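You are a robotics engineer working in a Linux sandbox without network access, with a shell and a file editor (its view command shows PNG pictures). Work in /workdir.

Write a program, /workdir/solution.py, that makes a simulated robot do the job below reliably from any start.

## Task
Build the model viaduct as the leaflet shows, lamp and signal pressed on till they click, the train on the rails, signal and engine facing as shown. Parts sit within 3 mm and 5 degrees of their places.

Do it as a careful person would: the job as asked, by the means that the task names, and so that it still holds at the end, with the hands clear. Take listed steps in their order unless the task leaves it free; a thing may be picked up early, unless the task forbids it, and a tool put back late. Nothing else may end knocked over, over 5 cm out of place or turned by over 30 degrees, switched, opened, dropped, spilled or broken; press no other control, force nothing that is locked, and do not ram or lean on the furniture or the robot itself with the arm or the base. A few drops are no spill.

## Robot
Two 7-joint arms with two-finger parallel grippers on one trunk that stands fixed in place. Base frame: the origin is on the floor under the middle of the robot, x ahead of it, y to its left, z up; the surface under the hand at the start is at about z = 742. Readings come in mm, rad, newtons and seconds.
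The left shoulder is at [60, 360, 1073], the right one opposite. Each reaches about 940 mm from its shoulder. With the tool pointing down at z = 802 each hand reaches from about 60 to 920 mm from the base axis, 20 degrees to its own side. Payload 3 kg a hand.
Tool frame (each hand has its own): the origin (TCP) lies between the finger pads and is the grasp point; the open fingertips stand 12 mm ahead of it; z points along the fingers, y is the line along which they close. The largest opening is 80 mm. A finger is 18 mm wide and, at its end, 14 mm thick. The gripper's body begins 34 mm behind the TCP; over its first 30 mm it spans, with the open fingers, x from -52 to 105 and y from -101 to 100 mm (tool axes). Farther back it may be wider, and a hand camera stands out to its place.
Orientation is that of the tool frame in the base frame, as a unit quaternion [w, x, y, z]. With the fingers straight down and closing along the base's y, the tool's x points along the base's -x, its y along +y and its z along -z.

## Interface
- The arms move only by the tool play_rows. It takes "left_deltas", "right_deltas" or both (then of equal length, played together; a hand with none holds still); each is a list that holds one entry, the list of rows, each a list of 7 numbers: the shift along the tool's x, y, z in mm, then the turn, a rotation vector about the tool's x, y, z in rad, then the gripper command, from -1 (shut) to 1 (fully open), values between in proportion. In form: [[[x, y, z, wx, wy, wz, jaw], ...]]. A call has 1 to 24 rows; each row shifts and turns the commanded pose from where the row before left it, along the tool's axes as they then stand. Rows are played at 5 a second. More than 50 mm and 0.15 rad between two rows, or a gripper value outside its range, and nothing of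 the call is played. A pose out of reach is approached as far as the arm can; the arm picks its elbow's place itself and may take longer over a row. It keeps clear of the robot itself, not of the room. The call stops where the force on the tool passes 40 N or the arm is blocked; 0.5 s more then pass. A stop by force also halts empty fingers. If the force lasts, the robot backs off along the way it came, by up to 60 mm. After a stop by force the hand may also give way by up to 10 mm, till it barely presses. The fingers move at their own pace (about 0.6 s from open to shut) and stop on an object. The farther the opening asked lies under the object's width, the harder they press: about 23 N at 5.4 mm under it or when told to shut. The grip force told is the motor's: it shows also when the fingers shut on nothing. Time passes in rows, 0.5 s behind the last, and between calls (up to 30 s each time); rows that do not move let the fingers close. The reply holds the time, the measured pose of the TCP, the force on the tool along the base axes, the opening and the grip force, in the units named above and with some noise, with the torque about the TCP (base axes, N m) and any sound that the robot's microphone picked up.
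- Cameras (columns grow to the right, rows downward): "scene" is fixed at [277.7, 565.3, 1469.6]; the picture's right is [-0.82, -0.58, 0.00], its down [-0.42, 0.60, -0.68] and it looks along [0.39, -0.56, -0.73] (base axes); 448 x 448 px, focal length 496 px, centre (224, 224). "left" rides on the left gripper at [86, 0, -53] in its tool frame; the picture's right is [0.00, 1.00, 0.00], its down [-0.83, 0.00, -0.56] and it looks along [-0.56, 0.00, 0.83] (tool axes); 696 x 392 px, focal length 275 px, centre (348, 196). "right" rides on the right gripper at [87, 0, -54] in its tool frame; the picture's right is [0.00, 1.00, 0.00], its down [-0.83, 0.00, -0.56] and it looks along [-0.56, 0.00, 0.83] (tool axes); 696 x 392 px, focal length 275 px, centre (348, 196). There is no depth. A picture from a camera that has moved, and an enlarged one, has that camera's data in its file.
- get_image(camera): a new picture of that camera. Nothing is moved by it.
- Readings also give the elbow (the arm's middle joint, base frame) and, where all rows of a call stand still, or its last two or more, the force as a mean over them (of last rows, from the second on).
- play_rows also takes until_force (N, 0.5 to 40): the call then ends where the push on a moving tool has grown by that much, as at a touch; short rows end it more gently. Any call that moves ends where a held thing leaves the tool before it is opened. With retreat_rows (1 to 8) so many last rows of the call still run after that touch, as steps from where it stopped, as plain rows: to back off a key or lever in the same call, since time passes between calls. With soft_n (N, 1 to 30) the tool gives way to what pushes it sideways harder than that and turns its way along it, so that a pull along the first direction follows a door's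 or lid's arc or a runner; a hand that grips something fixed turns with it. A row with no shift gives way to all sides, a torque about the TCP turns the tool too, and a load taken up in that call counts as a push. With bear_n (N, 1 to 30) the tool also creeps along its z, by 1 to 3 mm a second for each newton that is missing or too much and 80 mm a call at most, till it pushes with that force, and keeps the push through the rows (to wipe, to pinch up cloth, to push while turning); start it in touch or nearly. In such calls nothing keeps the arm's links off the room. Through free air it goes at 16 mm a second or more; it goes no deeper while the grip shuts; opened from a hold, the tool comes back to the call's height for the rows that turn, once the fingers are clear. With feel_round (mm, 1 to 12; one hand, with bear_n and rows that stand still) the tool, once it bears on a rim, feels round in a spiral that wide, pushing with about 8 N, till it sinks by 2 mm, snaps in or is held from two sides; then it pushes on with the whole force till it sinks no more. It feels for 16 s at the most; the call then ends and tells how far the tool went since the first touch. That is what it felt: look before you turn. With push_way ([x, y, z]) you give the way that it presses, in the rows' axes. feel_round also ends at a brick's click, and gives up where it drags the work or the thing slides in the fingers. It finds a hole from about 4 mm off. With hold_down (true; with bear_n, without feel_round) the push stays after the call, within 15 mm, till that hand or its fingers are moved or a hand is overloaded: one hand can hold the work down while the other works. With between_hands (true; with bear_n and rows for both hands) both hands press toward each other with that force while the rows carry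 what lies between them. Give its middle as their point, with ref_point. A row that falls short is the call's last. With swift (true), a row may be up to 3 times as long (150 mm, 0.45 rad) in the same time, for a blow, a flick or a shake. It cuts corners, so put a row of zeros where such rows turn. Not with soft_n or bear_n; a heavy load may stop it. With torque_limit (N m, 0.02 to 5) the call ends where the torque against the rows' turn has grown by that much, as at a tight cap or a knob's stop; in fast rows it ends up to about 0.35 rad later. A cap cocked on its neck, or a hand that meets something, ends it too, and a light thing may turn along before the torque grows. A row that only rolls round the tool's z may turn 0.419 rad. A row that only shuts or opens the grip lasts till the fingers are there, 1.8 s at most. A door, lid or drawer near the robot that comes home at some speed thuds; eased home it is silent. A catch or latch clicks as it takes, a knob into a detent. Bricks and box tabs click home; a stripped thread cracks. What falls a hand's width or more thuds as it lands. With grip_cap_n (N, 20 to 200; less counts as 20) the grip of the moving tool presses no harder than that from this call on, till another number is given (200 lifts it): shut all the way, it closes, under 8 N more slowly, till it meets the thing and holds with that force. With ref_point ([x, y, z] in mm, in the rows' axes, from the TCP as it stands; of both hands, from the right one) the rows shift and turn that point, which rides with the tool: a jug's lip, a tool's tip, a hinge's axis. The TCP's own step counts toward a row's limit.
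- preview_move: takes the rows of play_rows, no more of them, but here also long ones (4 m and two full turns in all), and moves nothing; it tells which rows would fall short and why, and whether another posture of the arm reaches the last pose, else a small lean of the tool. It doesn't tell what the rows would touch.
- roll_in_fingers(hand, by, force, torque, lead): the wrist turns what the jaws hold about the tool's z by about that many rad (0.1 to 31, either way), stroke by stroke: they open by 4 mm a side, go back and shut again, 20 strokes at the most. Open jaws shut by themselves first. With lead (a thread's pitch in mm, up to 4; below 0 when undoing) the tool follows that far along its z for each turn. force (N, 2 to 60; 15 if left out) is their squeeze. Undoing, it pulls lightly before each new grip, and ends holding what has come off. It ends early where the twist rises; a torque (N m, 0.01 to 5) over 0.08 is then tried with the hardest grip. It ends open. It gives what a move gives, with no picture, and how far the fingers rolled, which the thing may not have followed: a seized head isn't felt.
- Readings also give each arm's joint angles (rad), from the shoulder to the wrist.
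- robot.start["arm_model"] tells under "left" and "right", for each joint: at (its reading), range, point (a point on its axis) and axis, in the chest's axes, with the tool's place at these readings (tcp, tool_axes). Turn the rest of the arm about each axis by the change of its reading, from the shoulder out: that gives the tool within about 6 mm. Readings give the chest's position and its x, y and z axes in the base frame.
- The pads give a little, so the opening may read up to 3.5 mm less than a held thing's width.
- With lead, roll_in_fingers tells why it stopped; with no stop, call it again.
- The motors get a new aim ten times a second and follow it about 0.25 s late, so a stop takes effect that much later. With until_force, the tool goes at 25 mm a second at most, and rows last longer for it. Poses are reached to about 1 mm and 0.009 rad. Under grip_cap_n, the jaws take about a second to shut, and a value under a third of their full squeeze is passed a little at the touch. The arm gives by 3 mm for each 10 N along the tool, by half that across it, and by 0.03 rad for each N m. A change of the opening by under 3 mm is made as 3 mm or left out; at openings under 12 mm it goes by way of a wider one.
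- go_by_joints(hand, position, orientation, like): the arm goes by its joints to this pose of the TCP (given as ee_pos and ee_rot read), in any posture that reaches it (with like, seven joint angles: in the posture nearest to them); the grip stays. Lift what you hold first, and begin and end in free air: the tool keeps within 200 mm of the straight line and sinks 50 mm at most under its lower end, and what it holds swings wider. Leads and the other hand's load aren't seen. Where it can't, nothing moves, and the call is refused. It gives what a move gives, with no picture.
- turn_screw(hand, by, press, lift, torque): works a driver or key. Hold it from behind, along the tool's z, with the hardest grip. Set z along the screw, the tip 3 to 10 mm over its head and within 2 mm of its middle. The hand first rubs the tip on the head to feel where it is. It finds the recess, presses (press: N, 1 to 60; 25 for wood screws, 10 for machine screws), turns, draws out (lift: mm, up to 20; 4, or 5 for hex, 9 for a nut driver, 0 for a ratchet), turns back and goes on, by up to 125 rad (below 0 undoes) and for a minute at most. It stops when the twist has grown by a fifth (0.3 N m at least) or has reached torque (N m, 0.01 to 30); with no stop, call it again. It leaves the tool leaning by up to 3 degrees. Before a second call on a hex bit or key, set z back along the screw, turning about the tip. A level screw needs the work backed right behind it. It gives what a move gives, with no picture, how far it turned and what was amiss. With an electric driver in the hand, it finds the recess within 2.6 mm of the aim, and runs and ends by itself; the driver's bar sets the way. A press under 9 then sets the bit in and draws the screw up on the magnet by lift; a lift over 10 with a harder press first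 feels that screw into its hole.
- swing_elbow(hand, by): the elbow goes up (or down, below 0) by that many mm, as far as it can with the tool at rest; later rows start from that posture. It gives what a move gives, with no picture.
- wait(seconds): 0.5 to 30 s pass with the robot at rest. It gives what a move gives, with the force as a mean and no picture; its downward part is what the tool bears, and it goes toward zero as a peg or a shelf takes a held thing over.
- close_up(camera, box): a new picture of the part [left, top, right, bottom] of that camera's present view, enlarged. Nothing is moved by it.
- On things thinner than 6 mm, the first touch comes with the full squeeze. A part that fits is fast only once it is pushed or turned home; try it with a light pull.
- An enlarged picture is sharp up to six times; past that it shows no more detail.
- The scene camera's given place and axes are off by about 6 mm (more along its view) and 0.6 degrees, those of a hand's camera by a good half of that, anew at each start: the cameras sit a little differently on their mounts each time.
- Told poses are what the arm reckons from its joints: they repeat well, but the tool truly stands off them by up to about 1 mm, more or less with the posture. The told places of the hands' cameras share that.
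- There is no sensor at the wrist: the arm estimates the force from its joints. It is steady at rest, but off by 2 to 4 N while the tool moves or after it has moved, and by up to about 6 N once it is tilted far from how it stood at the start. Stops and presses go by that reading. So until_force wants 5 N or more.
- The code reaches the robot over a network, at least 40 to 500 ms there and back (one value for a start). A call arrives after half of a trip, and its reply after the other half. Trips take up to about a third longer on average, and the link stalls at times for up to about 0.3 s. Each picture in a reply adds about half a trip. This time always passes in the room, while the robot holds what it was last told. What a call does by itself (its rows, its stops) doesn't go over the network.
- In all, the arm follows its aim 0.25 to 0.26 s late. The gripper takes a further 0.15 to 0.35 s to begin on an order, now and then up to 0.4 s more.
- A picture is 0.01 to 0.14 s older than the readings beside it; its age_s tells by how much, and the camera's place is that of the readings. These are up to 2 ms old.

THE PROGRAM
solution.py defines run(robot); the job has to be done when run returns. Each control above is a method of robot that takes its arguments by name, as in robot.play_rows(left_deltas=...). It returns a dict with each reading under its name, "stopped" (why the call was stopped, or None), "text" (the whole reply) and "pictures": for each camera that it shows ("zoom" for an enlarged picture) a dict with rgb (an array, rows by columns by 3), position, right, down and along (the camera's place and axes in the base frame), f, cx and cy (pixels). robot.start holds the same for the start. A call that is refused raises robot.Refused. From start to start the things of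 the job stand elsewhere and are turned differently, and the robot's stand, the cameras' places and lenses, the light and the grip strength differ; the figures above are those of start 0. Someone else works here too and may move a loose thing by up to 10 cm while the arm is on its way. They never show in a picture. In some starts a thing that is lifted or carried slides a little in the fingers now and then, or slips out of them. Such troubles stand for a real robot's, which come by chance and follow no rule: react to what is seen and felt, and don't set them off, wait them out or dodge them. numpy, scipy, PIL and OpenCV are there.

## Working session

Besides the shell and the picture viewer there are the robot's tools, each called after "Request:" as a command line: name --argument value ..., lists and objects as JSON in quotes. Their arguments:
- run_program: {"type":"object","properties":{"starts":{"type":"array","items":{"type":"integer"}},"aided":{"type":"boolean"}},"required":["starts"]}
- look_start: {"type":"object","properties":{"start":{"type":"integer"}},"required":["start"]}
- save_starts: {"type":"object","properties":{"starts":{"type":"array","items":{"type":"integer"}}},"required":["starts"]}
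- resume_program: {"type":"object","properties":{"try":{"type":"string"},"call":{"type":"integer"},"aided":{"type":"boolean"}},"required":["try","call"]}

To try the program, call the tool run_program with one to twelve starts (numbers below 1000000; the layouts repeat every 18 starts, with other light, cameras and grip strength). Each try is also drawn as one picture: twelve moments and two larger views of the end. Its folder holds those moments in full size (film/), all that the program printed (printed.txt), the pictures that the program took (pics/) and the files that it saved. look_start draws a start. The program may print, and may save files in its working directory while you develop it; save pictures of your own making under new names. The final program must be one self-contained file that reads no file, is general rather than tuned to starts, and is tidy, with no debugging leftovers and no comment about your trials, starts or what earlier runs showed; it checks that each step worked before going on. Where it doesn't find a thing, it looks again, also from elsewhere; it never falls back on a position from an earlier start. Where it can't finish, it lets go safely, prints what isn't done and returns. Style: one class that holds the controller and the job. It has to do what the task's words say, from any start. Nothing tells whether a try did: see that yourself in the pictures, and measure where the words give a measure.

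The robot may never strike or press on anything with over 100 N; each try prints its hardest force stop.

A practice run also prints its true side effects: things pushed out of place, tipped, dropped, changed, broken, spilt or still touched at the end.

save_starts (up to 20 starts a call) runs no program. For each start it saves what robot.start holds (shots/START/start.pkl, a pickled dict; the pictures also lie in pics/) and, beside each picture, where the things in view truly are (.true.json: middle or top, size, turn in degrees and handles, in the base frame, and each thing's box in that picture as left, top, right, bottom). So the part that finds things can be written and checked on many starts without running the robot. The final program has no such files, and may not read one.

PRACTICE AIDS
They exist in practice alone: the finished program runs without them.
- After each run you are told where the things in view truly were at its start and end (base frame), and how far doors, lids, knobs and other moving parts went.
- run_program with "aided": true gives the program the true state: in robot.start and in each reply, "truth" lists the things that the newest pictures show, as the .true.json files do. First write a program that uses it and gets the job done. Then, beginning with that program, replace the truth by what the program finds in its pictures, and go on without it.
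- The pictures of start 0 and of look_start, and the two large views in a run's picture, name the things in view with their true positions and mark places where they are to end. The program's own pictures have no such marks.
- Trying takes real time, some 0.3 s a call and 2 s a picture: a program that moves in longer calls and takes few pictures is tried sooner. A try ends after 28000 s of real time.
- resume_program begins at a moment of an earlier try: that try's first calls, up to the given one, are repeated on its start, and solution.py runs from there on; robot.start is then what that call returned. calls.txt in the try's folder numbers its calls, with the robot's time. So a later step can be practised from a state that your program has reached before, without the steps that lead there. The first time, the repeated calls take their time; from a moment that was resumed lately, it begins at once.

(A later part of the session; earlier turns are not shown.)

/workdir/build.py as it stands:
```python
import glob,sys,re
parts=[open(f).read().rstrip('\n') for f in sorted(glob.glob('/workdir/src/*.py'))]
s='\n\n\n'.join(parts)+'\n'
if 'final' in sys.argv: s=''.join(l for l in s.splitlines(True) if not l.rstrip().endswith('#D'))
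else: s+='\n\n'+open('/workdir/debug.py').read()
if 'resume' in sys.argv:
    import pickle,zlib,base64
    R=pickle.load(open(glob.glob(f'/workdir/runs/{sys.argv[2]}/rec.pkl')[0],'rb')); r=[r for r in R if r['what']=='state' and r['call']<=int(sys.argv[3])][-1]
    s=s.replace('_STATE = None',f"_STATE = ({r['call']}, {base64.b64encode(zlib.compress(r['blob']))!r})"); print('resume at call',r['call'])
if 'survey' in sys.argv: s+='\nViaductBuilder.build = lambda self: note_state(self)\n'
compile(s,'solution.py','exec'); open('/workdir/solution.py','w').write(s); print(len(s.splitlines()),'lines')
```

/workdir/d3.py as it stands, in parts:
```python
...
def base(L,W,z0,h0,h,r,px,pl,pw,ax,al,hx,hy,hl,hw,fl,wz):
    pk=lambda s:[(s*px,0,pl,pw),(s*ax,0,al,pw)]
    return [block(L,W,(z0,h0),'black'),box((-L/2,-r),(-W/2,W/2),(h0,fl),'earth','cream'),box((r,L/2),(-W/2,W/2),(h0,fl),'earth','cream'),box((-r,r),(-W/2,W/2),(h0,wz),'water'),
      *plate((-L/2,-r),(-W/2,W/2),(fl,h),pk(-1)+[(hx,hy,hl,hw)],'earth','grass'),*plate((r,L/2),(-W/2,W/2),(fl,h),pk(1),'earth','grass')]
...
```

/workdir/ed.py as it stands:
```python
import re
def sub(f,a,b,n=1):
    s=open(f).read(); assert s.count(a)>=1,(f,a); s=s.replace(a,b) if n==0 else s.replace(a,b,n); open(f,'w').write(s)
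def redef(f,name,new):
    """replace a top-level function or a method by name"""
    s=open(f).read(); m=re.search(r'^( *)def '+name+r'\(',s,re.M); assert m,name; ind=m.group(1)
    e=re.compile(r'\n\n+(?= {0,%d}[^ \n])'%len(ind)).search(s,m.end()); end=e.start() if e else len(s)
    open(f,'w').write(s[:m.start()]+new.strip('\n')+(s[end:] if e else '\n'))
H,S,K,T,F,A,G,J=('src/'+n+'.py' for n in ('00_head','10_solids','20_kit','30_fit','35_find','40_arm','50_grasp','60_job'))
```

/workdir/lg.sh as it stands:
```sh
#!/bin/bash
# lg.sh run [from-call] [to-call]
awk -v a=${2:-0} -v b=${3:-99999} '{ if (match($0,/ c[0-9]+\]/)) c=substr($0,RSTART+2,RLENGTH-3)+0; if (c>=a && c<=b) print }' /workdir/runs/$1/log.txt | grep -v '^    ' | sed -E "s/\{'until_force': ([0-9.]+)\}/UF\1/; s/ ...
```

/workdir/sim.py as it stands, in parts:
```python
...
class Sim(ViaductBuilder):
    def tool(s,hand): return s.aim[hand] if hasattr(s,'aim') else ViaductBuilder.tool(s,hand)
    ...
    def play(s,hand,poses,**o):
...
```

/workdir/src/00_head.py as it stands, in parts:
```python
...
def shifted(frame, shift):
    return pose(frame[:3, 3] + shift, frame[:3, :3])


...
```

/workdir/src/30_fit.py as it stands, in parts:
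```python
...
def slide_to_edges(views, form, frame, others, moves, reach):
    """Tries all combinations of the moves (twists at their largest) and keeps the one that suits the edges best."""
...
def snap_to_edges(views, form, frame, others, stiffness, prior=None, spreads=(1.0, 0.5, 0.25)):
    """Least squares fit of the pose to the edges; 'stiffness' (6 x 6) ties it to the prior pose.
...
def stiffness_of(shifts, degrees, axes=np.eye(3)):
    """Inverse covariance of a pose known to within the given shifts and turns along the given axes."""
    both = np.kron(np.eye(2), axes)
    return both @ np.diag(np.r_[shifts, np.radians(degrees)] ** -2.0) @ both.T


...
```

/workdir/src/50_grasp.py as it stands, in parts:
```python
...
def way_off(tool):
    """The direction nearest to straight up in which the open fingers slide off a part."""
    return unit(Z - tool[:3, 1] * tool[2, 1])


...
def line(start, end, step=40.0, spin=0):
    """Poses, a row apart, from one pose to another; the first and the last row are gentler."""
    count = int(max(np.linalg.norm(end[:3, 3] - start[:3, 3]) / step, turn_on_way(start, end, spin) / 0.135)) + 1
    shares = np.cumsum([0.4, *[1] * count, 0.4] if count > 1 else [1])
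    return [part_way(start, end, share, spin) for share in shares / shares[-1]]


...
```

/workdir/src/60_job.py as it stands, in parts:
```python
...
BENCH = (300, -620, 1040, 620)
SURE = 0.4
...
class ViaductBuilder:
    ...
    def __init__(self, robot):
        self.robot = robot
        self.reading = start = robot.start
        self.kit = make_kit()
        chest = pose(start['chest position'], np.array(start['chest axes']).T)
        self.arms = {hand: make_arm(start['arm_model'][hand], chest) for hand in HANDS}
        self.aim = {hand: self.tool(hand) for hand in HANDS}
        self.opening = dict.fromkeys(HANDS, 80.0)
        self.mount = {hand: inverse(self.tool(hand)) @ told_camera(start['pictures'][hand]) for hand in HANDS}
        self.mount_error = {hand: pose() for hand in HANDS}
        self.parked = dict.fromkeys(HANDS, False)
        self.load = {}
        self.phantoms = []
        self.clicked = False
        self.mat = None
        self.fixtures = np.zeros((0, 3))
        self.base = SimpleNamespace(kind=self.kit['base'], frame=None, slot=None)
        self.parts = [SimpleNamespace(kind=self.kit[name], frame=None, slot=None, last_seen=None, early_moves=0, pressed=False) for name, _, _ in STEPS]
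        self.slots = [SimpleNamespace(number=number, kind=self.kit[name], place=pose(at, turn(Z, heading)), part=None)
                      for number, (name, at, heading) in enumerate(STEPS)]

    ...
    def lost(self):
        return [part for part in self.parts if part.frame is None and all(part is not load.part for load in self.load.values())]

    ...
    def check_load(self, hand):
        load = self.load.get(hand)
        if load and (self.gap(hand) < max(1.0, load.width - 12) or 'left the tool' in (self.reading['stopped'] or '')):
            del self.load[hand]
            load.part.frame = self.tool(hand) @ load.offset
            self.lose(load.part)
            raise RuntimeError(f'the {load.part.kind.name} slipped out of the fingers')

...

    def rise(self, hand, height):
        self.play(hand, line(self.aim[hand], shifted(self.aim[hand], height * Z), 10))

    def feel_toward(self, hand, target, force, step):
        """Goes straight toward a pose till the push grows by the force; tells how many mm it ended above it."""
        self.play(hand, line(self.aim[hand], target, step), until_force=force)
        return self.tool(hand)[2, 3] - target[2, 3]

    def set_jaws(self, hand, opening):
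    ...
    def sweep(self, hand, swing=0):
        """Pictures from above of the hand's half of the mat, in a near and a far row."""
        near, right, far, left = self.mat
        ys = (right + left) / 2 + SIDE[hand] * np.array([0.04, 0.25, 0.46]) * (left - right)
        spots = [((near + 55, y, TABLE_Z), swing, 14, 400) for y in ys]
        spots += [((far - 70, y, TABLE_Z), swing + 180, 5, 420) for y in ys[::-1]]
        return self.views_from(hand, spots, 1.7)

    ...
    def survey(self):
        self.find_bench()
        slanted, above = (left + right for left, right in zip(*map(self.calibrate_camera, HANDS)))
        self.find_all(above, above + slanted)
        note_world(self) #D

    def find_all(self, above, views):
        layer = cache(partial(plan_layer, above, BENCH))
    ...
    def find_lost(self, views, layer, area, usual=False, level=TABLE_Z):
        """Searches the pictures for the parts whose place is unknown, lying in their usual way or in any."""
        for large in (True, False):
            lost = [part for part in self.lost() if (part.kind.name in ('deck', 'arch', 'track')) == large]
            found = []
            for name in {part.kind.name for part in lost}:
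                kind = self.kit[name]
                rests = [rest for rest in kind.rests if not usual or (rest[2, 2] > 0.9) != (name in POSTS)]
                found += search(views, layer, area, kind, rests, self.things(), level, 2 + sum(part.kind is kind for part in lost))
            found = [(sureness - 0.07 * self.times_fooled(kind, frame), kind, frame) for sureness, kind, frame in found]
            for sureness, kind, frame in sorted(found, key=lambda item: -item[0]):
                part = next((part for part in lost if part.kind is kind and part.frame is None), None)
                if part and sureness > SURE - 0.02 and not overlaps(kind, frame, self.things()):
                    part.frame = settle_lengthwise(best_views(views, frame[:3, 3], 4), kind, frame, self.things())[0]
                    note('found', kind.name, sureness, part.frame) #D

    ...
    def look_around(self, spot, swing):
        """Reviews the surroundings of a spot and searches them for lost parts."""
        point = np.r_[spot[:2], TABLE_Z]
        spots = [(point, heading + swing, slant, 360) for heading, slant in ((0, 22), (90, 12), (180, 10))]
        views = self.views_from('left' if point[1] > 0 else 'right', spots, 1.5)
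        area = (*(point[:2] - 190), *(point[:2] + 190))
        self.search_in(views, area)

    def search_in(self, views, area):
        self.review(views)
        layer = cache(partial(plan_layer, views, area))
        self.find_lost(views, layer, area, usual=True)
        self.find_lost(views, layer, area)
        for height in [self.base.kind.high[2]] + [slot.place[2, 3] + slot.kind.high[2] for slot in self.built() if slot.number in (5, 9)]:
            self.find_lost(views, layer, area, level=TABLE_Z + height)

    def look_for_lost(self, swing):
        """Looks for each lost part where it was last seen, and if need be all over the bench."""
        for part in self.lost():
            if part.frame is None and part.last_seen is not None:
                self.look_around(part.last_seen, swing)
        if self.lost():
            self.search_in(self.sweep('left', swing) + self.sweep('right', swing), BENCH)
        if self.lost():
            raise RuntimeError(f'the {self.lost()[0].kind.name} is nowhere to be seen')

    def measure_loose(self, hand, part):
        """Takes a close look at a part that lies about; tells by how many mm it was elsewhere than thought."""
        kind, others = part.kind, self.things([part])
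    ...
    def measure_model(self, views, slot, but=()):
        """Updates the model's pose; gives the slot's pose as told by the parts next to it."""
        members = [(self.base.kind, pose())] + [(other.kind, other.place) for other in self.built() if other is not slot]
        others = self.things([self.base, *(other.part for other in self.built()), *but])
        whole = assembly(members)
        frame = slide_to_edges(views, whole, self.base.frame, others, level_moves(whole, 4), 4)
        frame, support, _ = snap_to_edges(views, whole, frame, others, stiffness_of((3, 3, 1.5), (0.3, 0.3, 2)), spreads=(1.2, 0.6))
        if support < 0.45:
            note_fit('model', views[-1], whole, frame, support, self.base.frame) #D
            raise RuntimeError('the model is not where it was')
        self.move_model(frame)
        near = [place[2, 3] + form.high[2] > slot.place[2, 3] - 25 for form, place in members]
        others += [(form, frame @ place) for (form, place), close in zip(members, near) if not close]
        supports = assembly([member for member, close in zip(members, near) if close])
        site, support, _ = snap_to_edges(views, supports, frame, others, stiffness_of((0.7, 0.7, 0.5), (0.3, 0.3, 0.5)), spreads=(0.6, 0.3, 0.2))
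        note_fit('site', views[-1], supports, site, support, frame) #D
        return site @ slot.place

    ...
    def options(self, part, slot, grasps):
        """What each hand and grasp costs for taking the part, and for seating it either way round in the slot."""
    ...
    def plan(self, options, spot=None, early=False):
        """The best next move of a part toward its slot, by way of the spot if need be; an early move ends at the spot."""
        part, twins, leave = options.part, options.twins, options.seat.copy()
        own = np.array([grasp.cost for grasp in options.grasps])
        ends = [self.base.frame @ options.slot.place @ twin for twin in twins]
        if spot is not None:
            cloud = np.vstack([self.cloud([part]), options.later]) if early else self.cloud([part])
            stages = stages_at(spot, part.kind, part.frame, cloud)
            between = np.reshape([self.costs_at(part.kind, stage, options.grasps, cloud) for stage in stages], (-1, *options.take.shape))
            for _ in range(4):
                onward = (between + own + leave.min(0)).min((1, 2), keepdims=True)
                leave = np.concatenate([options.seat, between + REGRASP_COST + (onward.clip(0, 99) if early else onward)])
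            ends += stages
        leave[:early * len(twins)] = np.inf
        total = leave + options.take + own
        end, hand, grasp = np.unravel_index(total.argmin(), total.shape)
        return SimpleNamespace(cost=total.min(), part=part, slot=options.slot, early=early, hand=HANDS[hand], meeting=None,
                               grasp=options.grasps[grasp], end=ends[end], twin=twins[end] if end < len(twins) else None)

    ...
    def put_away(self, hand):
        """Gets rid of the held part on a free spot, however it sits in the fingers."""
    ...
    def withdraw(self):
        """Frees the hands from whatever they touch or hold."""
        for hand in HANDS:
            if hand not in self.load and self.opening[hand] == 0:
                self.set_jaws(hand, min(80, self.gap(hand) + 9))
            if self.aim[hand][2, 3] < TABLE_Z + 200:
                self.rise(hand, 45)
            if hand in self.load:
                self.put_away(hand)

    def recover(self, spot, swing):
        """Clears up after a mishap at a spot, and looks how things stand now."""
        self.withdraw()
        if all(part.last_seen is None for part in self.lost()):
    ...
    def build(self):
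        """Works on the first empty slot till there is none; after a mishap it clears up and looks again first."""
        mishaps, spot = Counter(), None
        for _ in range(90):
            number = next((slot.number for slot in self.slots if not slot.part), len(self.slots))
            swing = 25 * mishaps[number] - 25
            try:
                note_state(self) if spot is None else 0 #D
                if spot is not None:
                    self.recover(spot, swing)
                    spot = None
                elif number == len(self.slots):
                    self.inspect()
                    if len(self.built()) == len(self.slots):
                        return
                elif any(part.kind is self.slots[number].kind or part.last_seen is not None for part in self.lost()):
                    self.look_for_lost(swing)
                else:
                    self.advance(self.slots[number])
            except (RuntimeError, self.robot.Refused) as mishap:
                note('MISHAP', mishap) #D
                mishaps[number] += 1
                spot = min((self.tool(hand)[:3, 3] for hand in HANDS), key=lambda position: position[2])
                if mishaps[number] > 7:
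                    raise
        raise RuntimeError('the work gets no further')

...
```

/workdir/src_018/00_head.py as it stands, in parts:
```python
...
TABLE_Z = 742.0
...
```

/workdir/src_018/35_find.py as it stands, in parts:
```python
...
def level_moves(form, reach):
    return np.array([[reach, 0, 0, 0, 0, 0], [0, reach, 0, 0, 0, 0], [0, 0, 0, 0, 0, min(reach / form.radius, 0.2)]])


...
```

View /workdir/v/a.png

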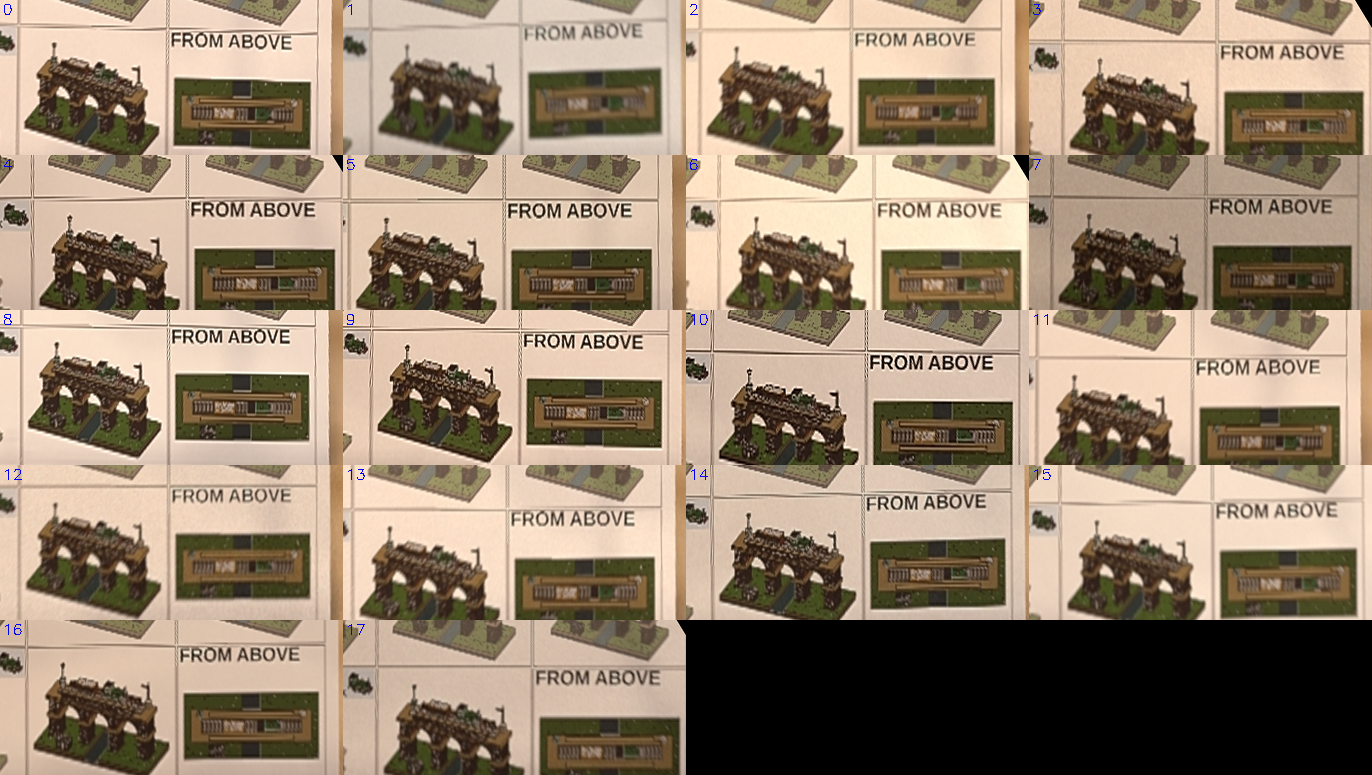

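```bash
cd /workdir; cat > e1.py <<'EOF'
from ed import *
sub(J,"if part and sureness > SURE - 0.02 and not overlaps","if part and sureness > SURE - 0.02 + 0.12 * (kind.radius > 70) - 0.04 * self.vain_searches and not overlaps")
sub(J,"        self.clicked = False\n        self.mat = None","        self.vain_searches = 0\n        self.mishaps = Counter()\n        self.clicked = False\n        self.mat = None")
redef(J,'look_for_lost','''
    def look_for_lost(self, swing):
        """Looks for each lost part where it was last seen, and if need be all over the bench, less fussy each time."""
        for part in self.lost():
            if part.frame is None and part.last_seen is not None:
                self.look_around(part.last_seen, swing)
        if self.lost():
            self.search_in(self.sweep('left', swing) + self.sweep('right', swing), BENCH)
        self.vain_searches = self.vain_searches + 1 if self.lost() else 0
        if self.lost():
            raise RuntimeError(f'the {self.lost()[0].kind.name} is nowhere to be seen')
''')
sub(J,"""        self.find_all(above, above + slanted)
""","""        self.find_all(above, above + slanted)
        if self.lost():
            self.search_in(self.sweep('left', 25) + self.sweep('right', 25), BENCH)
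""")
sub(J,"""        frame = slide_to_edges(views, whole, self.base.frame, others, level_moves(whole, 4), 4)
        frame, support, _ = snap_to_edges(views, whole, frame, others, stiffness_of((3, 3, 1.5), (0.3, 0.3, 2)), spreads=(1.2, 0.6))
        if support < 0.45:
""","""        for reaches in ((4,), (12, 4), (30, 10, 4)):
            frame = self.base.frame
            for reach in reaches:
                frame = slide_to_edges(views, whole, frame, others, level_moves(whole, reach), reach)
            frame, support, _ = snap_to_edges(views, whole, frame, others, stiffness_of((3, 3, 1.5), (0.3, 0.3, 2)), spreads=(1.2, 0.6))
            if support > 0.45 + 0.05 * (len(reaches) - 1):
                break
        else:
""")
redef(J,'rise','''
    def rise(self, hand, height):
        self.play(hand, line(self.aim[hand], shifted(self.aim[hand], height * Z), 10))

    def back_off(self, hand):
        """Slides the open fingers off whatever is between them."""
        self.play(hand, line(self.aim[hand], shifted(self.aim[hand], 45 * way_off(self.aim[hand])), 10))
''')
sub(J,"""        load.part.frame = self.tool(hand) @ load.offset
        self.play(hand, line(self.aim[hand], shifted(self.aim[hand], 45 * way_off(self.aim[hand])), 10))
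""","""        load.part.frame = self.tool(hand) @ load.offset
        self.back_off(hand)
""")
sub(J,"""            if self.aim[hand][2, 3] < TABLE_Z + 200:
                self.rise(hand, 45)
            if hand in self.load:
                self.put_away(hand)
""","""            if hand in self.load:
                self.rise(hand, 25)
                self.put_away(hand)
            elif self.aim[hand][2, 3] < TABLE_Z + 200:
                self.back_off(hand)
""")
sub(J,"""        own = np.array([grasp.cost for grasp in options.grasps])
        ends =""","""        unrest = 2 * max(0, self.mishaps[options.slot.number] - 1)
        own = [grasp.cost for grasp in options.grasps] + unrest * self.random.random(len(options.grasps))
        ends =""")
sub(J,"        self.clicked = False\n        self.mat = None","        self.random = np.random.default_rng(0)\n        self.clicked = False\n        self.mat = None")
sub(J,"mishaps, spot = Counter(), None","spot = None")
sub(J,"25 * mishaps[number] - 25","25 * self.mishaps[number] - 25")
sub(J,"                mishaps[number] += 1","                self.mishaps[number] += 1")
sub(J,"if mishaps[number] > 7","if self.mishaps[number] > 7")
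EOF
python e1.py; python build.py; export OMP_NUM_THREADS=1 OPENBLAS_NUM_THREADS=1;  (timeout 560 python sim.py 10 11 12 2 > o1.txt 2>&1 &) ; timeout 560 python sim.py 14 13 15 16 3 > o2.txt 2>&1; sleep 5; cat o1.txt o2.txt | cut -c1-620
```

```text
2237 lines
10 True 102s rows 2407 mingap 2.3 meanh 39 abut:l8/w13/43,45 abut:l0/w13/1,0 pier:l9/w44/0,0*[479   0] pier:r0/w44/0,0 pier:l10/w44/0,0*[479   0] pier:r1/w44/15,15 hut:l16/w30/1,0*[504   0] hut:r6/w22/5,5 arch:r0/w36/2,0 arch:r1/w36/15,15 arch:l8/w36/30,30 deck:r2/w58/0,0 trac:r4/w24/1,0 para:r5/w8/1,0 para:r4/w8/1,0 lamp:r28/w5/4,4*[483 -12] lamp:l19/w5/31,63*[504   0] lamp:r2/w5/15,15 <0:-0.4,0.1> sign:r22/w5/30,66*[508   0] <0:-1.1,0.3> sign:r2/w5/15,15 <0:-0.6,0.2> wago:r0/w24/0,0 engi:r2/w24/14,15
11 True 42s rows 2048 mingap 4.3 meanh 42 deck:r9/w58/1,0E*[404 180] abut:l0/w13/0,0 abut:l0/w13/1,0 pier:l0/w44/0,0 pier:l0/w44/1,0 hut:r3/w30/16,15 arch:l0/w36/0,0 arch:l0/w36/1,0 arch:l0/w36/2,0 <0:-0.0,0.2> deck:r0/w58/0,0 trac:r4/w24/1,0 <0:-0.0,0.2> para:l4/w8/1,0 para:r4/w8/2,0 lamp:r28/w15/3,3*[468  22] lamp:r19/w5/30,63*[479   0] lamp:l2/w5/15,15 <0:0.3,0.0> sign:r21/w5/30,66*[483   0] sign:r2/w5/15,15 <0:-0.7,0.2> wago:r1/w44/1,0 engi:r2/w54/3,0
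12 True 102s rows 2273 mingap 6.0 meanh 41 deck:r9/w58/1,0E*[ 452 -240] <1:0.0,0.1> sign:l46/w5/16,16SE*[484  21] abut:l0/w13/1,0 abut:r17/w44/46,45*[451 150] abut:r0/w13/0,0 pier:l0/w44/0,0 pier:l0/w44/0,0 hut:l3/w30/14,15 <1:-0.3,0.3> arch:l0/w36/0,0 arch:l0/w36/1,0 arch:l0/w36/1,0 deck:l0/w58/0,0 trac:r4/w24/0,0 para:r4/w8/1,0 para:r4/w8/2,0 lamp:r29/w5/4,4*[428 -84] <1:0.1,0.3> lamp:l20/w5/31,63*[452 -90] lamp:l2/w5/15,15 sign:r21/w5/30,66*[506   0] sign:r2/w5/15,15 <0:-0.6,0.2> wago:r0/w24/0,0 engi:r2/w24/15,15
2 True 51s rows 2266 mingap 2.2 meanh 41 engi:r11/w54/15,15E*[ 477 -270] abut:l0/w13/1,0 abut:l9/w36/45,45 <0:-1.1,0.1> pier:l4/w44/16,15 pier:l4/w44/31,30 hut:l3/w30/16,15 arch:r0/w36/2,0 arch:l2/w36/14,15 arch:l1/w36/0,0 deck:l0/w58/1,0 trac:r4/w24/0,0 para:r4/w8/2,0 para:r4/w8/2,0 lamp:r29/w15/4,4*[478   2] lamp:l19/w5/31,63*[502   0] lamp:l2/w5/15,15 sign:r30/w15/5,5*[479  16] sign:r20/w5/29,66*[506   0] sign:r2/w5/15,15 <0:-0.6,0.2> wago:r1/w24/0,0 engi:r0/w24/0,0 <0:0.0,0.2>
14 True 46s rows 2160 mingap 6.0 meanh 40 deck:r9/w58/0,0E*[ 454 -180] <1:0.0,0.2> abut:l0/w13/0,0 abut:l8/w13/45,45 <0:1.1,0.2> pier:r0/w44/0,0 pier:r1/w44/15,15 hut:l3/w30/15,15 arch:r0/w36/0,0 arch:l5/w36/30,30 arch:l1/w36/0,0 deck:r0/w58/0,0 <0:0.0,0.2> trac:r4/w24/0,0 <0:-0.0,0.3> para:r5/w8/1,0 para:r4/w8/1,0 lamp:r21/w5/31,63*[504   0] lamp:l2/w5/15,15 <0:-0.4,0.1> sign:r31/w5/6,6*[480 -14] sign:r22/w5/33,63*[508   0] sign:r2/w5/15,15 <0:-0.6,0.2> wago:r0/w24/1,0 engi:r3/w24/16,15
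13 True 48s rows 2412 mingap 5.9 meanh 43 deck:r9/w58/0,0E*[379  90] <1:0.0,0.3> engi:l10/w24/1,0E*[ 404 -240] abut:l0/w13/0,0 abut:l0/w13/0,0 pier:l0/w44/0,0 pier:l0/w44/1,0 hut:l3/w30/15,15 <1:-0.4,0.1> arch:l0/w36/0,0 arch:l0/w36/0,0 <0:0.0,0.2> arch:r10/w36/30,30 <0:-0.5,0.1> deck:r0/w58/0,0 <0:0.0,0.3> trac:l4/w24/0,0 para:r4/w8/1,0 para:l4/w8/1,0 lamp:r29/w15/4,4*[422 -23] lamp:r20/w5/31,63*[429   0] lamp:l2/w5/15,15 sign:r20/w5/30,66*[433   0] sign:l2/w5/15,15 <0:-0.8,0.2> wago:r0/w24/1,0 engi:l0/w24/0,0
15 True 103s rows 2319 mingap 2.2 meanh 39 sign:r46/w5/15,15SE*[384 170] abut:l0/w13/0,0 abut:r0/w13/4,0 pier:r0/w44/0,0 pier:l0/w44/0,0 hut:l13/w20/15,15*[429   0] <1:-0.9,0.1> hut:l3/w30/15,15 arch:r0/w36/1,0 arch:l1/w36/0,0 arch:l10/w69/1,0*[404   0] <1:0.0,0.3> arch:r0/w36/0,0 <0:-0.0,0.3> deck:l0/w58/0,0 trac:r4/w24/0,0 <0:-0.0,0.2> para:r4/w8/2,0 para:r4/w8/2,0 lamp:r29/w5/4,4*[464 -20] lamp:l19/w5/31,63*[479   0] lamp:l2/w5/15,15 <0:-0.7,0.3> sign:r20/w5/29,66*[483   0] sign:r2/w5/15,15 <0:-0.7,0.2> wago:r0/w24/1,0 engi:r2/w24/15,15
16 True 129s rows 2329 mingap 2.4 meanh 44 deck:l9/w58/0,0E*[379 -90] <1:-0.0,0.3> lamp:r47/w5/24,24SE*[ 398 -276] sign:r33/w15/6,6E*[ 605 -315] engi:r10/w54/1,0E*[379 180] abut:l0/w13/0,0 abut:l0/w13/1,0 pier:l0/w44/0,0 pier:l3/w44/1,0 hut:l3/w30/14,15 <0:-0.0,0.3> <1:-0.4,0.3> arch:r0/w36/0,0 arch:l0/w36/0,0 <0:-0.0,0.2> arch:r0/w36/2,0 deck:l0/w58/0,0 <0:-0.0,0.3> trac:r4/w24/0,0 <0:0.0,0.2> para:r4/w8/1,0 para:r4/w8/2,0 <0:0.0,0.3> lamp:r20/w5/31,63*[429   0] lamp:l2/w5/15,15 sign:r21/w5/30,66*[433   0] sign:l2/w5/15,15 <0:-0.8,0.2> wago:r0/w24/1,0 engi:r0/w24/0,0
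3 True 42s rows 2127 mingap 2.2 meanh 44 abut:l0/w13/0,0 abut:l1/w13/15,15 <0:0.1,0.1> pier:r0/w44/0,0 pier:l0/w44/1,0 hut:l4/w30/15,15 arch:r0/w36/0,0 arch:l0/w36/0,0 arch:l0/w36/0,0 <0:0.0,0.3> deck:l0/w58/0,0 trac:l4/w24/0,0 para:r4/w8/1,0 <0:-0.0,0.3> para:r4/w8/1,0 lamp:r29/w15/5,5*[410  15] <1:0.2,0.3> lamp:l20/w5/32,63*[429   0] lamp:l2/w5/15,15 sign:r30/w15/6,6*[401  -3] sign:r21/w5/30,66*[433   0] sign:l2/w5/15,15 <0:-0.8,0.2> wago:r0/w24/1,0 engi:r2/w24/16,15
```

Request:
run_program --starts '[30,33,34,27,28,23]'

```text
start 30: the program ran to its end; ended at 1124 s after 529 calls; force stops 0; side effects: none; picture: runs/019_start30/film.png
truly, at the start (base frame, mm): scenic river base middle [735.0, 5.0, 750.0], turned -90.0 degrees; tall brick abutment middle [515.0, 302.0, 755.0], turned 5.0 degrees; brick pier middle [750.0, 322.0, 771.0], turned -126.0 degrees; long brick parapet middle [665.0, -266.0, 751.0], turned -93.0 degrees; tall brick abutment middle [691.0, 185.0, 789.0], turned 136.0 degrees; brick pier middle [788.0, 253.0, 771.0], turned -101.0 degrees; long brick parapet middle [793.0, -234.0, 751.0], turned -4.0 degrees; brick arch middle [819.0, 184.0, 762.0], turned -5.0 degrees; brick arch middle [602.0, 208.0, 762.0], turned 126.0 degrees; brick arch middle [678.0, 273.0, 762.0], turned -96.0 degrees; viaduct deck middle [613.0, -16.0, 753.0], turned -94.0 degrees; railway track middle [608.0, -270.0, 748.0], turned -92.0 degrees; model steam engine middle [848.0, -162.0, 762.0], turned -47.0 degrees; model coal wagon middle [765.0, -371.0, 756.0], turned -103.0 degrees; model lineside hut middle [815.0, 337.0, 757.0], turned 94.0 degrees; model lamp post middle [830.0, -333.0, 748.0], turned 77.0 degrees
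truly, at the end (base frame, mm): scenic river base middle [735.0, 5.0, 750.0], turned -90.0 degrees; tall brick abutment middle [737.0, -101.0, 799.0], turned -90.0 degrees; brick pier middle [735.0, 39.0, 781.0], turned -90.0 degrees; long brick parapet middle [715.0, 4.0, 860.0], turned -89.0 degrees; tall brick abutment middle [734.0, 110.0, 799.0], turned 91.0 degrees; brick pier middle [736.0, -30.0, 781.0], turned 90.0 degrees; long brick parapet middle [758.0, 5.0, 860.0], turned -89.0 degrees; brick arch middle [736.0, 5.0, 826.0], turned -90.0 degrees; brick arch middle [737.0, -66.0, 826.0], turned 90.0 degrees; brick arch middle [735.0, 74.0, 826.0], turned -89.0 degrees; viaduct deck middle [736.0, 5.0, 852.0], turned -89.0 degrees; railway track middle [736.0, 5.0, 858.0], turned -89.0 degrees; model steam engine middle [737.0, -31.0, 881.0], turned -89.0 degrees; model coal wagon middle [736.0, 41.0, 875.0], turned -89.0 degrees; model lineside hut middle [691.0, 74.0, 767.0], turned 90.0 degrees; model lamp post middle [756.0, 108.0, 881.0], turned 91.0 degrees

start 33: the program ran to its end; ended at 1065 s after 500 calls; force stops 0; side effects: none; picture: runs/019_start33/film.png
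truly, at the start (base frame, mm): scenic river base middle [693.0, -65.0, 750.0], turned -90.0 degrees; tall brick abutment middle [766.0, 249.0, 789.0], turned -46.0 degrees; brick pier middle [603.0, 250.0, 771.0], turned -146.0 degrees; long brick parapet middle [619.0, -302.0, 751.0], turned -88.0 degrees; tall brick abutment middle [504.0, 273.0, 788.0], turned 13.0 degrees; brick pier middle [636.0, 150.0, 771.0], turned 160.0 degrees; long brick parapet middle [650.0, -330.0, 751.0], turned -90.0 degrees; brick arch middle [708.0, 120.0, 762.0], turned 176.0 degrees; brick arch middle [566.0, 137.0, 762.0], turned -98.0 degrees; brick arch middle [685.0, 233.0, 762.0], turned -99.0 degrees; viaduct deck middle [540.0, -42.0, 753.0], turned -109.0 degrees; railway track middle [550.0, -331.0, 748.0], turned -105.0 degrees; model steam engine middle [808.0, -354.0, 762.0], turned 58.0 degrees; model coal wagon middle [732.0, -293.0, 756.0], turned -26.0 degrees; model lineside hut middle [795.0, -3.0, 757.0], turned 177.0 degrees; model lamp post middle [702.0, -354.0, 748.0], turned 83.0 degrees
truly, at the end (base frame, mm): scenic river base middle [693.0, -65.0, 750.0], turned -90.0 degrees; tall brick abutment middle [693.0, 41.0, 799.0], turned 90.0 degrees; brick pier middle [693.0, -100.0, 781.0], turned -90.0 degrees; long brick parapet middle [715.0, -65.0, 860.0], turned 90.0 degrees; tall brick abutment middle [693.0, -171.0, 799.0], turned -90.0 degrees; brick pier middle [693.0, -30.0, 781.0], turned 90.0 degrees; long brick parapet middle [673.0, -65.0, 860.0], turned -90.0 degrees; brick arch middle [693.0, -65.0, 826.0], turned 90.0 degrees; brick arch middle [693.0, 5.0, 826.0], turned -90.0 degrees; brick arch middle [694.0, -135.0, 826.0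], turned 90.0 degrees; viaduct deck middle [694.0, -65.0, 852.0], turned -90.0 degrees; railway track middle [694.0, -65.0, 858.0], turned -90.0 degrees; model steam engine middle [694.0, -100.0, 881.0], turned -90.0 degrees; model coal wagon middle [694.0, -30.0, 875.0], turned -89.0 degrees; model lineside hut middle [649.0, 5.0, 767.0], turned -90.0 degrees; model lamp post middle [716.0, 38.0, 881.0], turned -90.0 degrees

start 34: the program ran to its end; ended at 1199 s after 519 calls; force stops 0; side effects: none; picture: runs/019_start34/film.png
truly, at the start (base frame, mm): scenic river base middle [628.0, -70.0, 750.0], turned -92.0 degrees; tall brick abutment middle [746.0, 246.0, 789.0], turned 117.0 degrees; brick pier middle [681.0, 148.0, 771.0], turned 162.0 degrees; long brick parapet middle [558.0, -337.0, 751.0], turned -83.0 degrees; tall brick abutment middle [611.0, 112.0, 789.0], turned 19.0 degrees; brick pier middle [604.0, 277.0, 771.0], turned -77.0 degrees; long brick parapet middle [689.0, -268.0, 751.0], turned -179.0 degrees; brick arch middle [497.0, 291.0, 762.0], turned 21.0 degrees; brick arch middle [479.0, 139.0, 761.0], turned 6.0 degrees; brick arch middle [603.0, 196.0, 762.0], turned -117.0 degrees; viaduct deck middle [513.0, -65.0, 753.0], turned -90.0 degrees; railway track middle [503.0, -325.0, 748.0], turned -91.0 degrees; model steam engine middle [742.0, -114.0, 762.0], turned -58.0 degrees; model coal wagon middle [703.0, -401.0, 756.0], turned 107.0 degrees; model lineside hut middle [745.0, 182.0, 757.0], turned -104.0 degrees; model lamp post middle [747.0, -41.0, 748.0], turned 75.0 degrees
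truly, at the end (base frame, mm): scenic river base middle [628.0, -70.0, 750.0], turned -92.0 degrees; tall brick abutment middle [631.0, 36.0, 799.0], turned 88.0 degrees; brick pier middle [627.0, -105.0, 781.0], turned -92.0 degrees; long brick parapet middle [606.0, -69.0, 860.0], turned -92.0 degrees; tall brick abutment middle [625.0, -175.0, 799.0], turned -92.0 degrees; brick pier middle [629.0, -35.0, 781.0], turned -92.0 degrees; long brick parapet middle [650.0, -70.0, 860.0], turned 88.0 degrees; brick arch middle [626.0, -140.0, 826.0], turned -92.0 degrees; brick arch middle [629.0, -70.0, 826.0], turned 88.0 degrees; brick arch middle [630.0, 0.0, 826.0], turned -92.0 degrees; viaduct deck middle [628.0, -70.0, 852.0], turned -92.0 degrees; railway track middle [628.0, -69.0, 858.0], turned -92.0 degrees; model steam engine middle [627.0, -105.0, 881.0], turned -92.0 degrees; model coal wagon middle [629.0, -34.0, 875.0], turned -92.0 degrees; model lineside hut middle [586.0, 2.0, 767.0], turned -92.0 degrees; model lamp post middle [653.0, 33.0, 881.0], turned 133.0 degrees

start 27: the program ran to its end; ended at 1017 s after 433 calls; force stops 0; side effects: none; picture: runs/019_start27/film.png
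truly, at the start (base frame, mm): scenic river base middle [743.0, -65.0, 750.0], turned -90.0 degrees; tall brick abutment middle [885.0, 247.0, 789.0], turned 54.0 degrees; brick pier middle [768.0, 134.0, 771.0], turned -102.0 degrees; long brick parapet middle [674.0, -361.0, 751.0], turned 93.0 degrees; tall brick abutment middle [742.0, 210.0, 789.0], turned -154.0 degrees; brick pier middle [819.0, 213.0, 771.0], turned 159.0 degrees; long brick parapet middle [786.0, -406.0, 751.0], turned -173.0 degrees; brick arch middle [571.0, 251.0, 761.0], turned -9.0 degrees; brick arch middle [651.0, 156.0, 762.0], turned -31.0 degrees; brick arch middle [714.0, 294.0, 762.0], turned -169.0 degrees; viaduct deck middle [632.0, -43.0, 753.0], turned -93.0 degrees; railway track middle [618.0, -307.0, 748.0], turned -83.0 degrees; model steam engine middle [850.0, -169.0, 762.0], turned 113.0 degrees; model coal wagon middle [809.0, -256.0, 756.0], turned 173.0 degrees; model lineside hut middle [563.0, 105.0, 757.0], turned -111.0 degrees; model lamp post middle [734.0, -248.0, 748.0], turned -62.0 degrees
truly, at the end (base frame, mm): scenic river base middle [743.0, -65.0, 750.0], turned -90.0 degrees; tall brick abutment middle [743.0, -171.0, 799.0], turned -90.0 degrees; brick pier middle [743.0, -100.0, 781.0], turned -90.0 degrees; long brick parapet middle [721.0, -66.0, 860.0], turned -90.0 degrees; tall brick abutment middle [743.0, 41.0, 799.0], turned 90.0 degrees; brick pier middle [743.0, -30.0, 781.0], turned 90.0 degrees; long brick parapet middle [764.0, -66.0, 860.0], turned -90.0 degrees; brick arch middle [743.0, -136.0, 826.0], turned 90.0 degrees; brick arch middle [743.0, 4.0, 826.0], turned -90.0 degrees; brick arch middle [743.0, -65.0, 826.0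], turned -90.0 degrees; viaduct deck middle [742.0, -66.0, 852.0], turned -90.0 degrees; railway track middle [742.0, -66.0, 858.0], turned -90.0 degrees; model steam engine middle [742.0, -100.0, 881.0], turned -90.0 degrees; model coal wagon middle [742.0, -30.0, 875.0], turned 90.0 degrees; model lineside hut middle [699.0, 4.0, 767.0], turned 90.0 degrees; model lamp post middle [764.0, 37.0, 881.0], turned 90.0 degrees

start 28: the program ran to its end; ended at 1150 s after 491 calls; force stops 0; side effects: none; picture: runs/019_start28/film.png
truly, at the start (base frame, mm): scenic river base middle [787.0, -58.0, 750.0], turned 83.0 degrees; tall brick abutment middle [913.0, 294.0, 788.0], turned -153.0 degrees; brick pier middle [842.0, 252.0, 771.0], turned 14.0 degrees; long brick parapet middle [673.0, -385.0, 751.0], turned 93.0 degrees; tall brick abutment middle [789.0, 137.0, 789.0], turned 111.0 degrees; brick pier middle [753.0, 207.0, 771.0], turned -23.0 degrees; long brick parapet middle [700.0, -330.0, 751.0], turned -90.0 degrees; brick arch middle [560.0, 204.0, 761.0], turned 179.0 degrees; brick arch middle [705.0, 138.0, 762.0], turned -166.0 degrees; brick arch middle [741.0, 281.0, 762.0], turned 159.0 degrees; viaduct deck middle [632.0, -50.0, 753.0], turned -85.0 degrees; railway track middle [617.0, -327.0, 748.0], turned -87.0 degrees; model steam engine middle [829.0, -344.0, 762.0], turned 115.0 degrees; model coal wagon middle [760.0, -324.0, 756.0], turned 123.0 degrees; model lineside hut middle [659.0, 230.0, 757.0], turned 93.0 degrees; model lamp post middle [796.0, -260.0, 748.0], turned 90.0 degrees
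truly, at the end (base frame, mm): scenic river base middle [787.0, -58.0, 750.0], turned 83.0 degrees; tall brick abutment middle [775.0, -163.0, 799.0], turned -97.0 degrees; brick pier middle [791.0, -23.0, 781.0], turned 83.0 degrees; long brick parapet middle [809.0, -61.0, 860.0], turned -97.0 degrees; tall brick abutment middle [799.0, 47.0, 799.0], turned 83.0 degrees; brick pier middle [783.0, -93.0, 781.0], turned -97.0 degrees; long brick parapet middle [766.0, -55.0, 860.0], turned 83.0 degrees; brick arch middle [779.0, -127.0, 826.0], turned -97.0 degrees; brick arch middle [795.0, 12.0, 826.0], turned -97.0 degrees; brick arch middle [787.0, -57.0, 826.0], turned -97.0 degrees; viaduct deck middle [787.0, -58.0, 852.0], turned 83.0 degrees; railway track middle [787.0, -59.0, 858.0], turned 83.0 degrees; model steam engine middle [791.0, -24.0, 881.0], turned 83.0 degrees; model coal wagon middle [783.0, -94.0, 875.0], turned -97.0 degrees; model lineside hut middle [822.0, -133.0, 767.0], turned 83.0 degrees; model lamp post middle [754.0, -158.0, 881.0], turned -97.0 degrees

start 23: the program ran to its end; ended at 1186 s after 557 calls; force stops 0; side effects: none; picture: runs/019_start23/film.png
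truly, at the start (base frame, mm): scenic river base middle [643.0, -15.0, 750.0], turned -90.0 degrees; tall brick abutment middle [787.0, 290.0, 789.0], turned -161.0 degrees; brick pier middle [695.0, 188.0, 771.0], turned 177.0 degrees; long brick parapet middle [556.0, -229.0, 751.0], turned -91.0 degrees; tall brick abutment middle [626.0, 187.0, 789.0], turned -111.0 degrees; brick pier middle [752.0, 180.0, 771.0], turned -168.0 degrees; long brick parapet middle [728.0, -360.0, 751.0], turned -12.0 degrees; brick arch middle [472.0, 310.0, 761.0], turned -32.0 degrees; brick arch middle [458.0, 180.0, 761.0], turned -33.0 degrees; brick arch middle [576.0, 298.0, 762.0], turned -91.0 degrees; viaduct deck middle [535.0, 0.0, 753.0], turned -87.0 degrees; railway track middle [474.0, -259.0, 748.0], turned -109.0 degrees; model steam engine middle [721.0, -209.0, 762.0], turned -152.0 degrees; model coal wagon middle [708.0, -271.0, 756.0], turned 157.0 degrees; model lineside hut middle [563.0, 207.0, 757.0], turned -157.0 degrees; model lamp post middle [780.0, -281.0, 748.0], turned 52.0 degrees
truly, at the end (base frame, mm): scenic river base middle [643.0, -15.0, 750.0], turned -90.0 degrees; tall brick abutment middle [643.0, 91.0, 799.0], turned 90.0 degrees; brick pier middle [643.0, -50.0, 781.0], turned -90.0 degrees; long brick parapet middle [623.0, -17.0, 860.0], turned -90.0 degrees; tall brick abutment middle [643.0, -121.0, 799.0], turned -90.0 degrees; brick pier middle [643.0, 20.0, 781.0], turned 90.0 degrees; long brick parapet middle [666.0, -17.0, 860.0], turned -90.0 degrees; brick arch middle [643.0, -15.0, 826.0], turned 90.0 degrees; brick arch middle [644.0, 54.0, 826.0], turned 90.0 degrees; brick arch middle [644.0, -86.0, 826.0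], turned 90.0 degrees; viaduct deck middle [644.0, -16.0, 852.0], turned -90.0 degrees; railway track middle [645.0, -16.0, 858.0], turned -90.0 degrees; model steam engine middle [645.0, -52.0, 881.0], turned -90.0 degrees; model coal wagon middle [645.0, 20.0, 875.0], turned -90.0 degrees; model lineside hut middle [599.0, 55.0, 767.0], turned 90.0 degrees; model lamp post middle [666.0, 87.0, 881.0], turned 91.0 degrees
```

```bash
cd /workdir; cp -r src src_019; for s in 30 33 34 27 28 23; do echo "== $s: $(cat runs/019_start$s/printed.txt | head -3)"; W=150 ./lg.sh 019_start$s | grep -E 'MISHAP|pressed|built v[0-9]+ (signal|lamp)|review .* True|Error|straighten|rss' | grep -vE 'review (wagon|engine|parapet|hut|lamp)' ; done; ls runs/019_start30/film
```

```text
== 30: 
[c98] straighten left None
[c112] MISHAP the arm cannot be straightened
[c118] MISHAP the arm cannot be straightened
[c124] MISHAP the arm cannot be straightened
[c130] MISHAP the arm cannot be straightened
[c136] MISHAP the arm cannot be straightened
[c142] MISHAP the arm cannot be straightened
[c148] MISHAP the arm cannot be straightened
[c154] straighten right None
[c345] MISHAP the parapet does not sit right
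[c353] review track True 0.60 <733.8,3.5,852.5 yaw-89.6 tilt0.3> 0.78
[c387] straighten right None
[c421] pressed True -3.47
[c424] built v87 lamp 0.94 <757.0,108.4,852.7 yaw-89.7 tilt0.4> d [ 1.2 1.7 -3.2] [-0.8 0.6 -0.1]
[c424] MISHAP the lamp does not sit right
[c432] review track True 0.73 <735.4,3.8,852.0 yaw-89.3 tilt0.3> 0.81
[c432] MISHAP the lamp has clicked on askew
[c440] review track True 0.70 <735.4,3.9,852.2 yaw-89.4 tilt0.2> 0.68
[c440] MISHAP the lamp has clicked on askew
[c448] review track True 0.70 <735.6,3.5,852.1 yaw-89.4 tilt0.0> 0.89
[c478] pressed True 0.07
[c481] built v102 signal 0.89 <759.5,-97.9,856.7 yaw-89.3 tilt0.6> d [-0.3 0.4 0.3] [-0.5 -0.9 -0.2]
[c519] straighten right None
[c523] review signal True 0.71 <758.7,-98.3,855.9 yaw-89.2 tilt0.5> 0.79
[c528] review signal True 0.68 <758.9,-98.4,856.9 yaw-89.8 tilt0.5> 0.77
[c529] rss 464 cpu 201.88
== 33: 
[c28] straighten left None
[c66] straighten right None
[c87] straighten left None
[c235] straighten left None
[c308] MISHAP the parapet does not sit right
[c315] review track True 0.60 <691.9,-64.9,853.1 yaw-90.0 tilt0.5> 0.95
[c342] MISHAP the fingers missed the lamp
[c381] straighten left None
[c398] pressed True -0.98
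[c401] built v92 lamp 0.97 <715.3,38.1,855.5 yaw-88.8 tilt0.3> d [-0.5 1.1 -0.8] [-1.1 -0.9 1.5]
[c419] straighten left None
[c421] MISHAP the signal is not where it was
[c426] straighten right None
[c447] pressed True 1.48
[c450] built v102 signal 0.91 <715.9,-166.6,857.3 yaw-88.7 tilt0.2> d [-0.2 -0.1 0.8] [-0.2 -0.5 1.2]
[c490] straighten right None
[c494] review signal True 0.71 <715.2,-167.5,856.6 yaw-88.0 tilt0.5> 0.50
[c499] review signal True 0.69 <715.3,-166.2,856.9 yaw-88.2 tilt0.4> 0.74
[c500] rss 471 cpu 179.06
== 34: 
[c82] straighten right None
[c131] straighten right None
[c246] straighten left None
[c256] straighten right None
[c320] MISHAP the parapet does not sit right
[c327] review track True 0.62 <626.3,-70.2,853.1 yaw-91.5 tilt0.0> 0.79
[c373] pressed True -0.85
[c376] built v85 lamp 0.99 <652.4,31.9,855.7 yaw-91.6 tilt1.0> d [-0.5 0.7 -0.9] [-0.5 -0.7 0.2]
[c387] MISHAP the hand met something
[c390] straighten right None
[c390] MISHAP there is no clear way for the hand
[c439] straighten left None
[c450] straighten right None
[c457] pressed True 0.41
[c460] built v98 signal 0.90 <646.1,-174.0,856.9 yaw-88.1 tilt0.5> d [-0.3 0. 0.1] [-0.4 -0.2 3.8]
[c501] review signal True 0.73 <645.3,-172.7,856.5 yaw-87.1 tilt0.4> 1.37
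[c511] review signal True 0.59 <645.7,-173.0,856.2 yaw-88.5 tilt0.3> 1.08
[c516] review signal True 0.65 <645.4,-174.7,857.3 yaw-88.4 tilt0.1> 1.27
[c518] straighten right None
[c519] rss 463 cpu 213.16
== 27: 
[c78] straighten right None
[c301] MISHAP the parapet does not sit right
[c308] review track True 0.71 <741.5,-64.9,853.1 yaw-90.2 tilt0.8> 1.83
[c338] pressed True -1.01
[c341] built v80 lamp 0.96 <763.7,37.7,854.5 yaw-94.3 tilt1.4> d [ 0.1 1.7 -1.5] [-1.3 -0. -4.4]
[c384] pressed True -0.82
[c387] built v88 signal 0.84 <762.9,-168.7,855.4 yaw-90.2 tilt0.3> d [ 0.1 1.3 -1.7] [-0.4 0.1 -0.2]
[c432] review signal True 0.57 <763.0,-169.9,856.3 yaw-93.0 tilt0.3> 1.62
[c433] rss 458 cpu 119.44
== 28: 
[c47] straighten right None
[c64] straighten left None
[c83] straighten right None
[c206] straighten left None
[c283] straighten left None
[c390] straighten right None
[c413] pressed True -0.23
[c416] built v96 lamp 0.97 <753.7,-156.9,855.1 yaw82.7 tilt0.2> d [-0.7 0.4 -0.8] [-0.2 -0.7 -0.6]
[c447] pressed True -0.26
[c450] built v102 signal 0.97 <778.3,47.1,856.0 yaw84.2 tilt1.0> d [-0. 1.1 -0.2] [-1.3 -0. 1. ]
[c490] review signal True 0.83 <778.2,46.3,856.4 yaw84.5 tilt0.4> 0.60
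[c491] rss 485 cpu 210.28
== 23: 
[c198] straighten right None
[c219] straighten left None
[c247] straighten right None
[c260] MISHAP the deck does not sit right
[c278] MISHAP the track does not keep still
[c299] MISHAP the track slipped out of the fingers
[c359] MISHAP the parapet slipped out of the fingers
[c375] MISHAP the parapet slipped out of the fingers
[c383] review track True 0.51 <643.4,-16.4,852.6 yaw-89.8 tilt0.3> 2.44
[c418] straighten right None
[c420] MISHAP the lamp is not where it was
[c453] straighten left None
[c461] pressed True -0.01
[c464] built v112 lamp 0.95 <665.4,88.4,855.4 yaw-86.9 tilt0.4> d [ 0.3 0.8 -0.7] [-0.3 -0.3 2.8]
[c468] straighten left None
[c484] straighten right None
[c501] pressed True 0.99
[c504] built v119 signal 0.94 <666.2,-118.8,856.3 yaw-90.0 tilt0.9> d [-0.3 0.7 1.4] [ 0.6 -0.7 -0.1]
[c508] straighten left None
[c547] straighten right None
[c551] review signal True 0.69 <666.5,-119.2,855.4 yaw-89.6 tilt0.7> 1.21
[c556] review signal True 0.68 <667.0,-118.9,856.4 yaw-90.1 tilt0.3> 0.95
[c557] rss 465 cpu 158.62
00_0s.png
01_40s.png
02_94s.png
03_149s.png
04_214s.png
05_268s.png
06_369s.png
07_460s.png
08_641s.png
09_805s.png
10_1053s.png
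11_1124s.png
```

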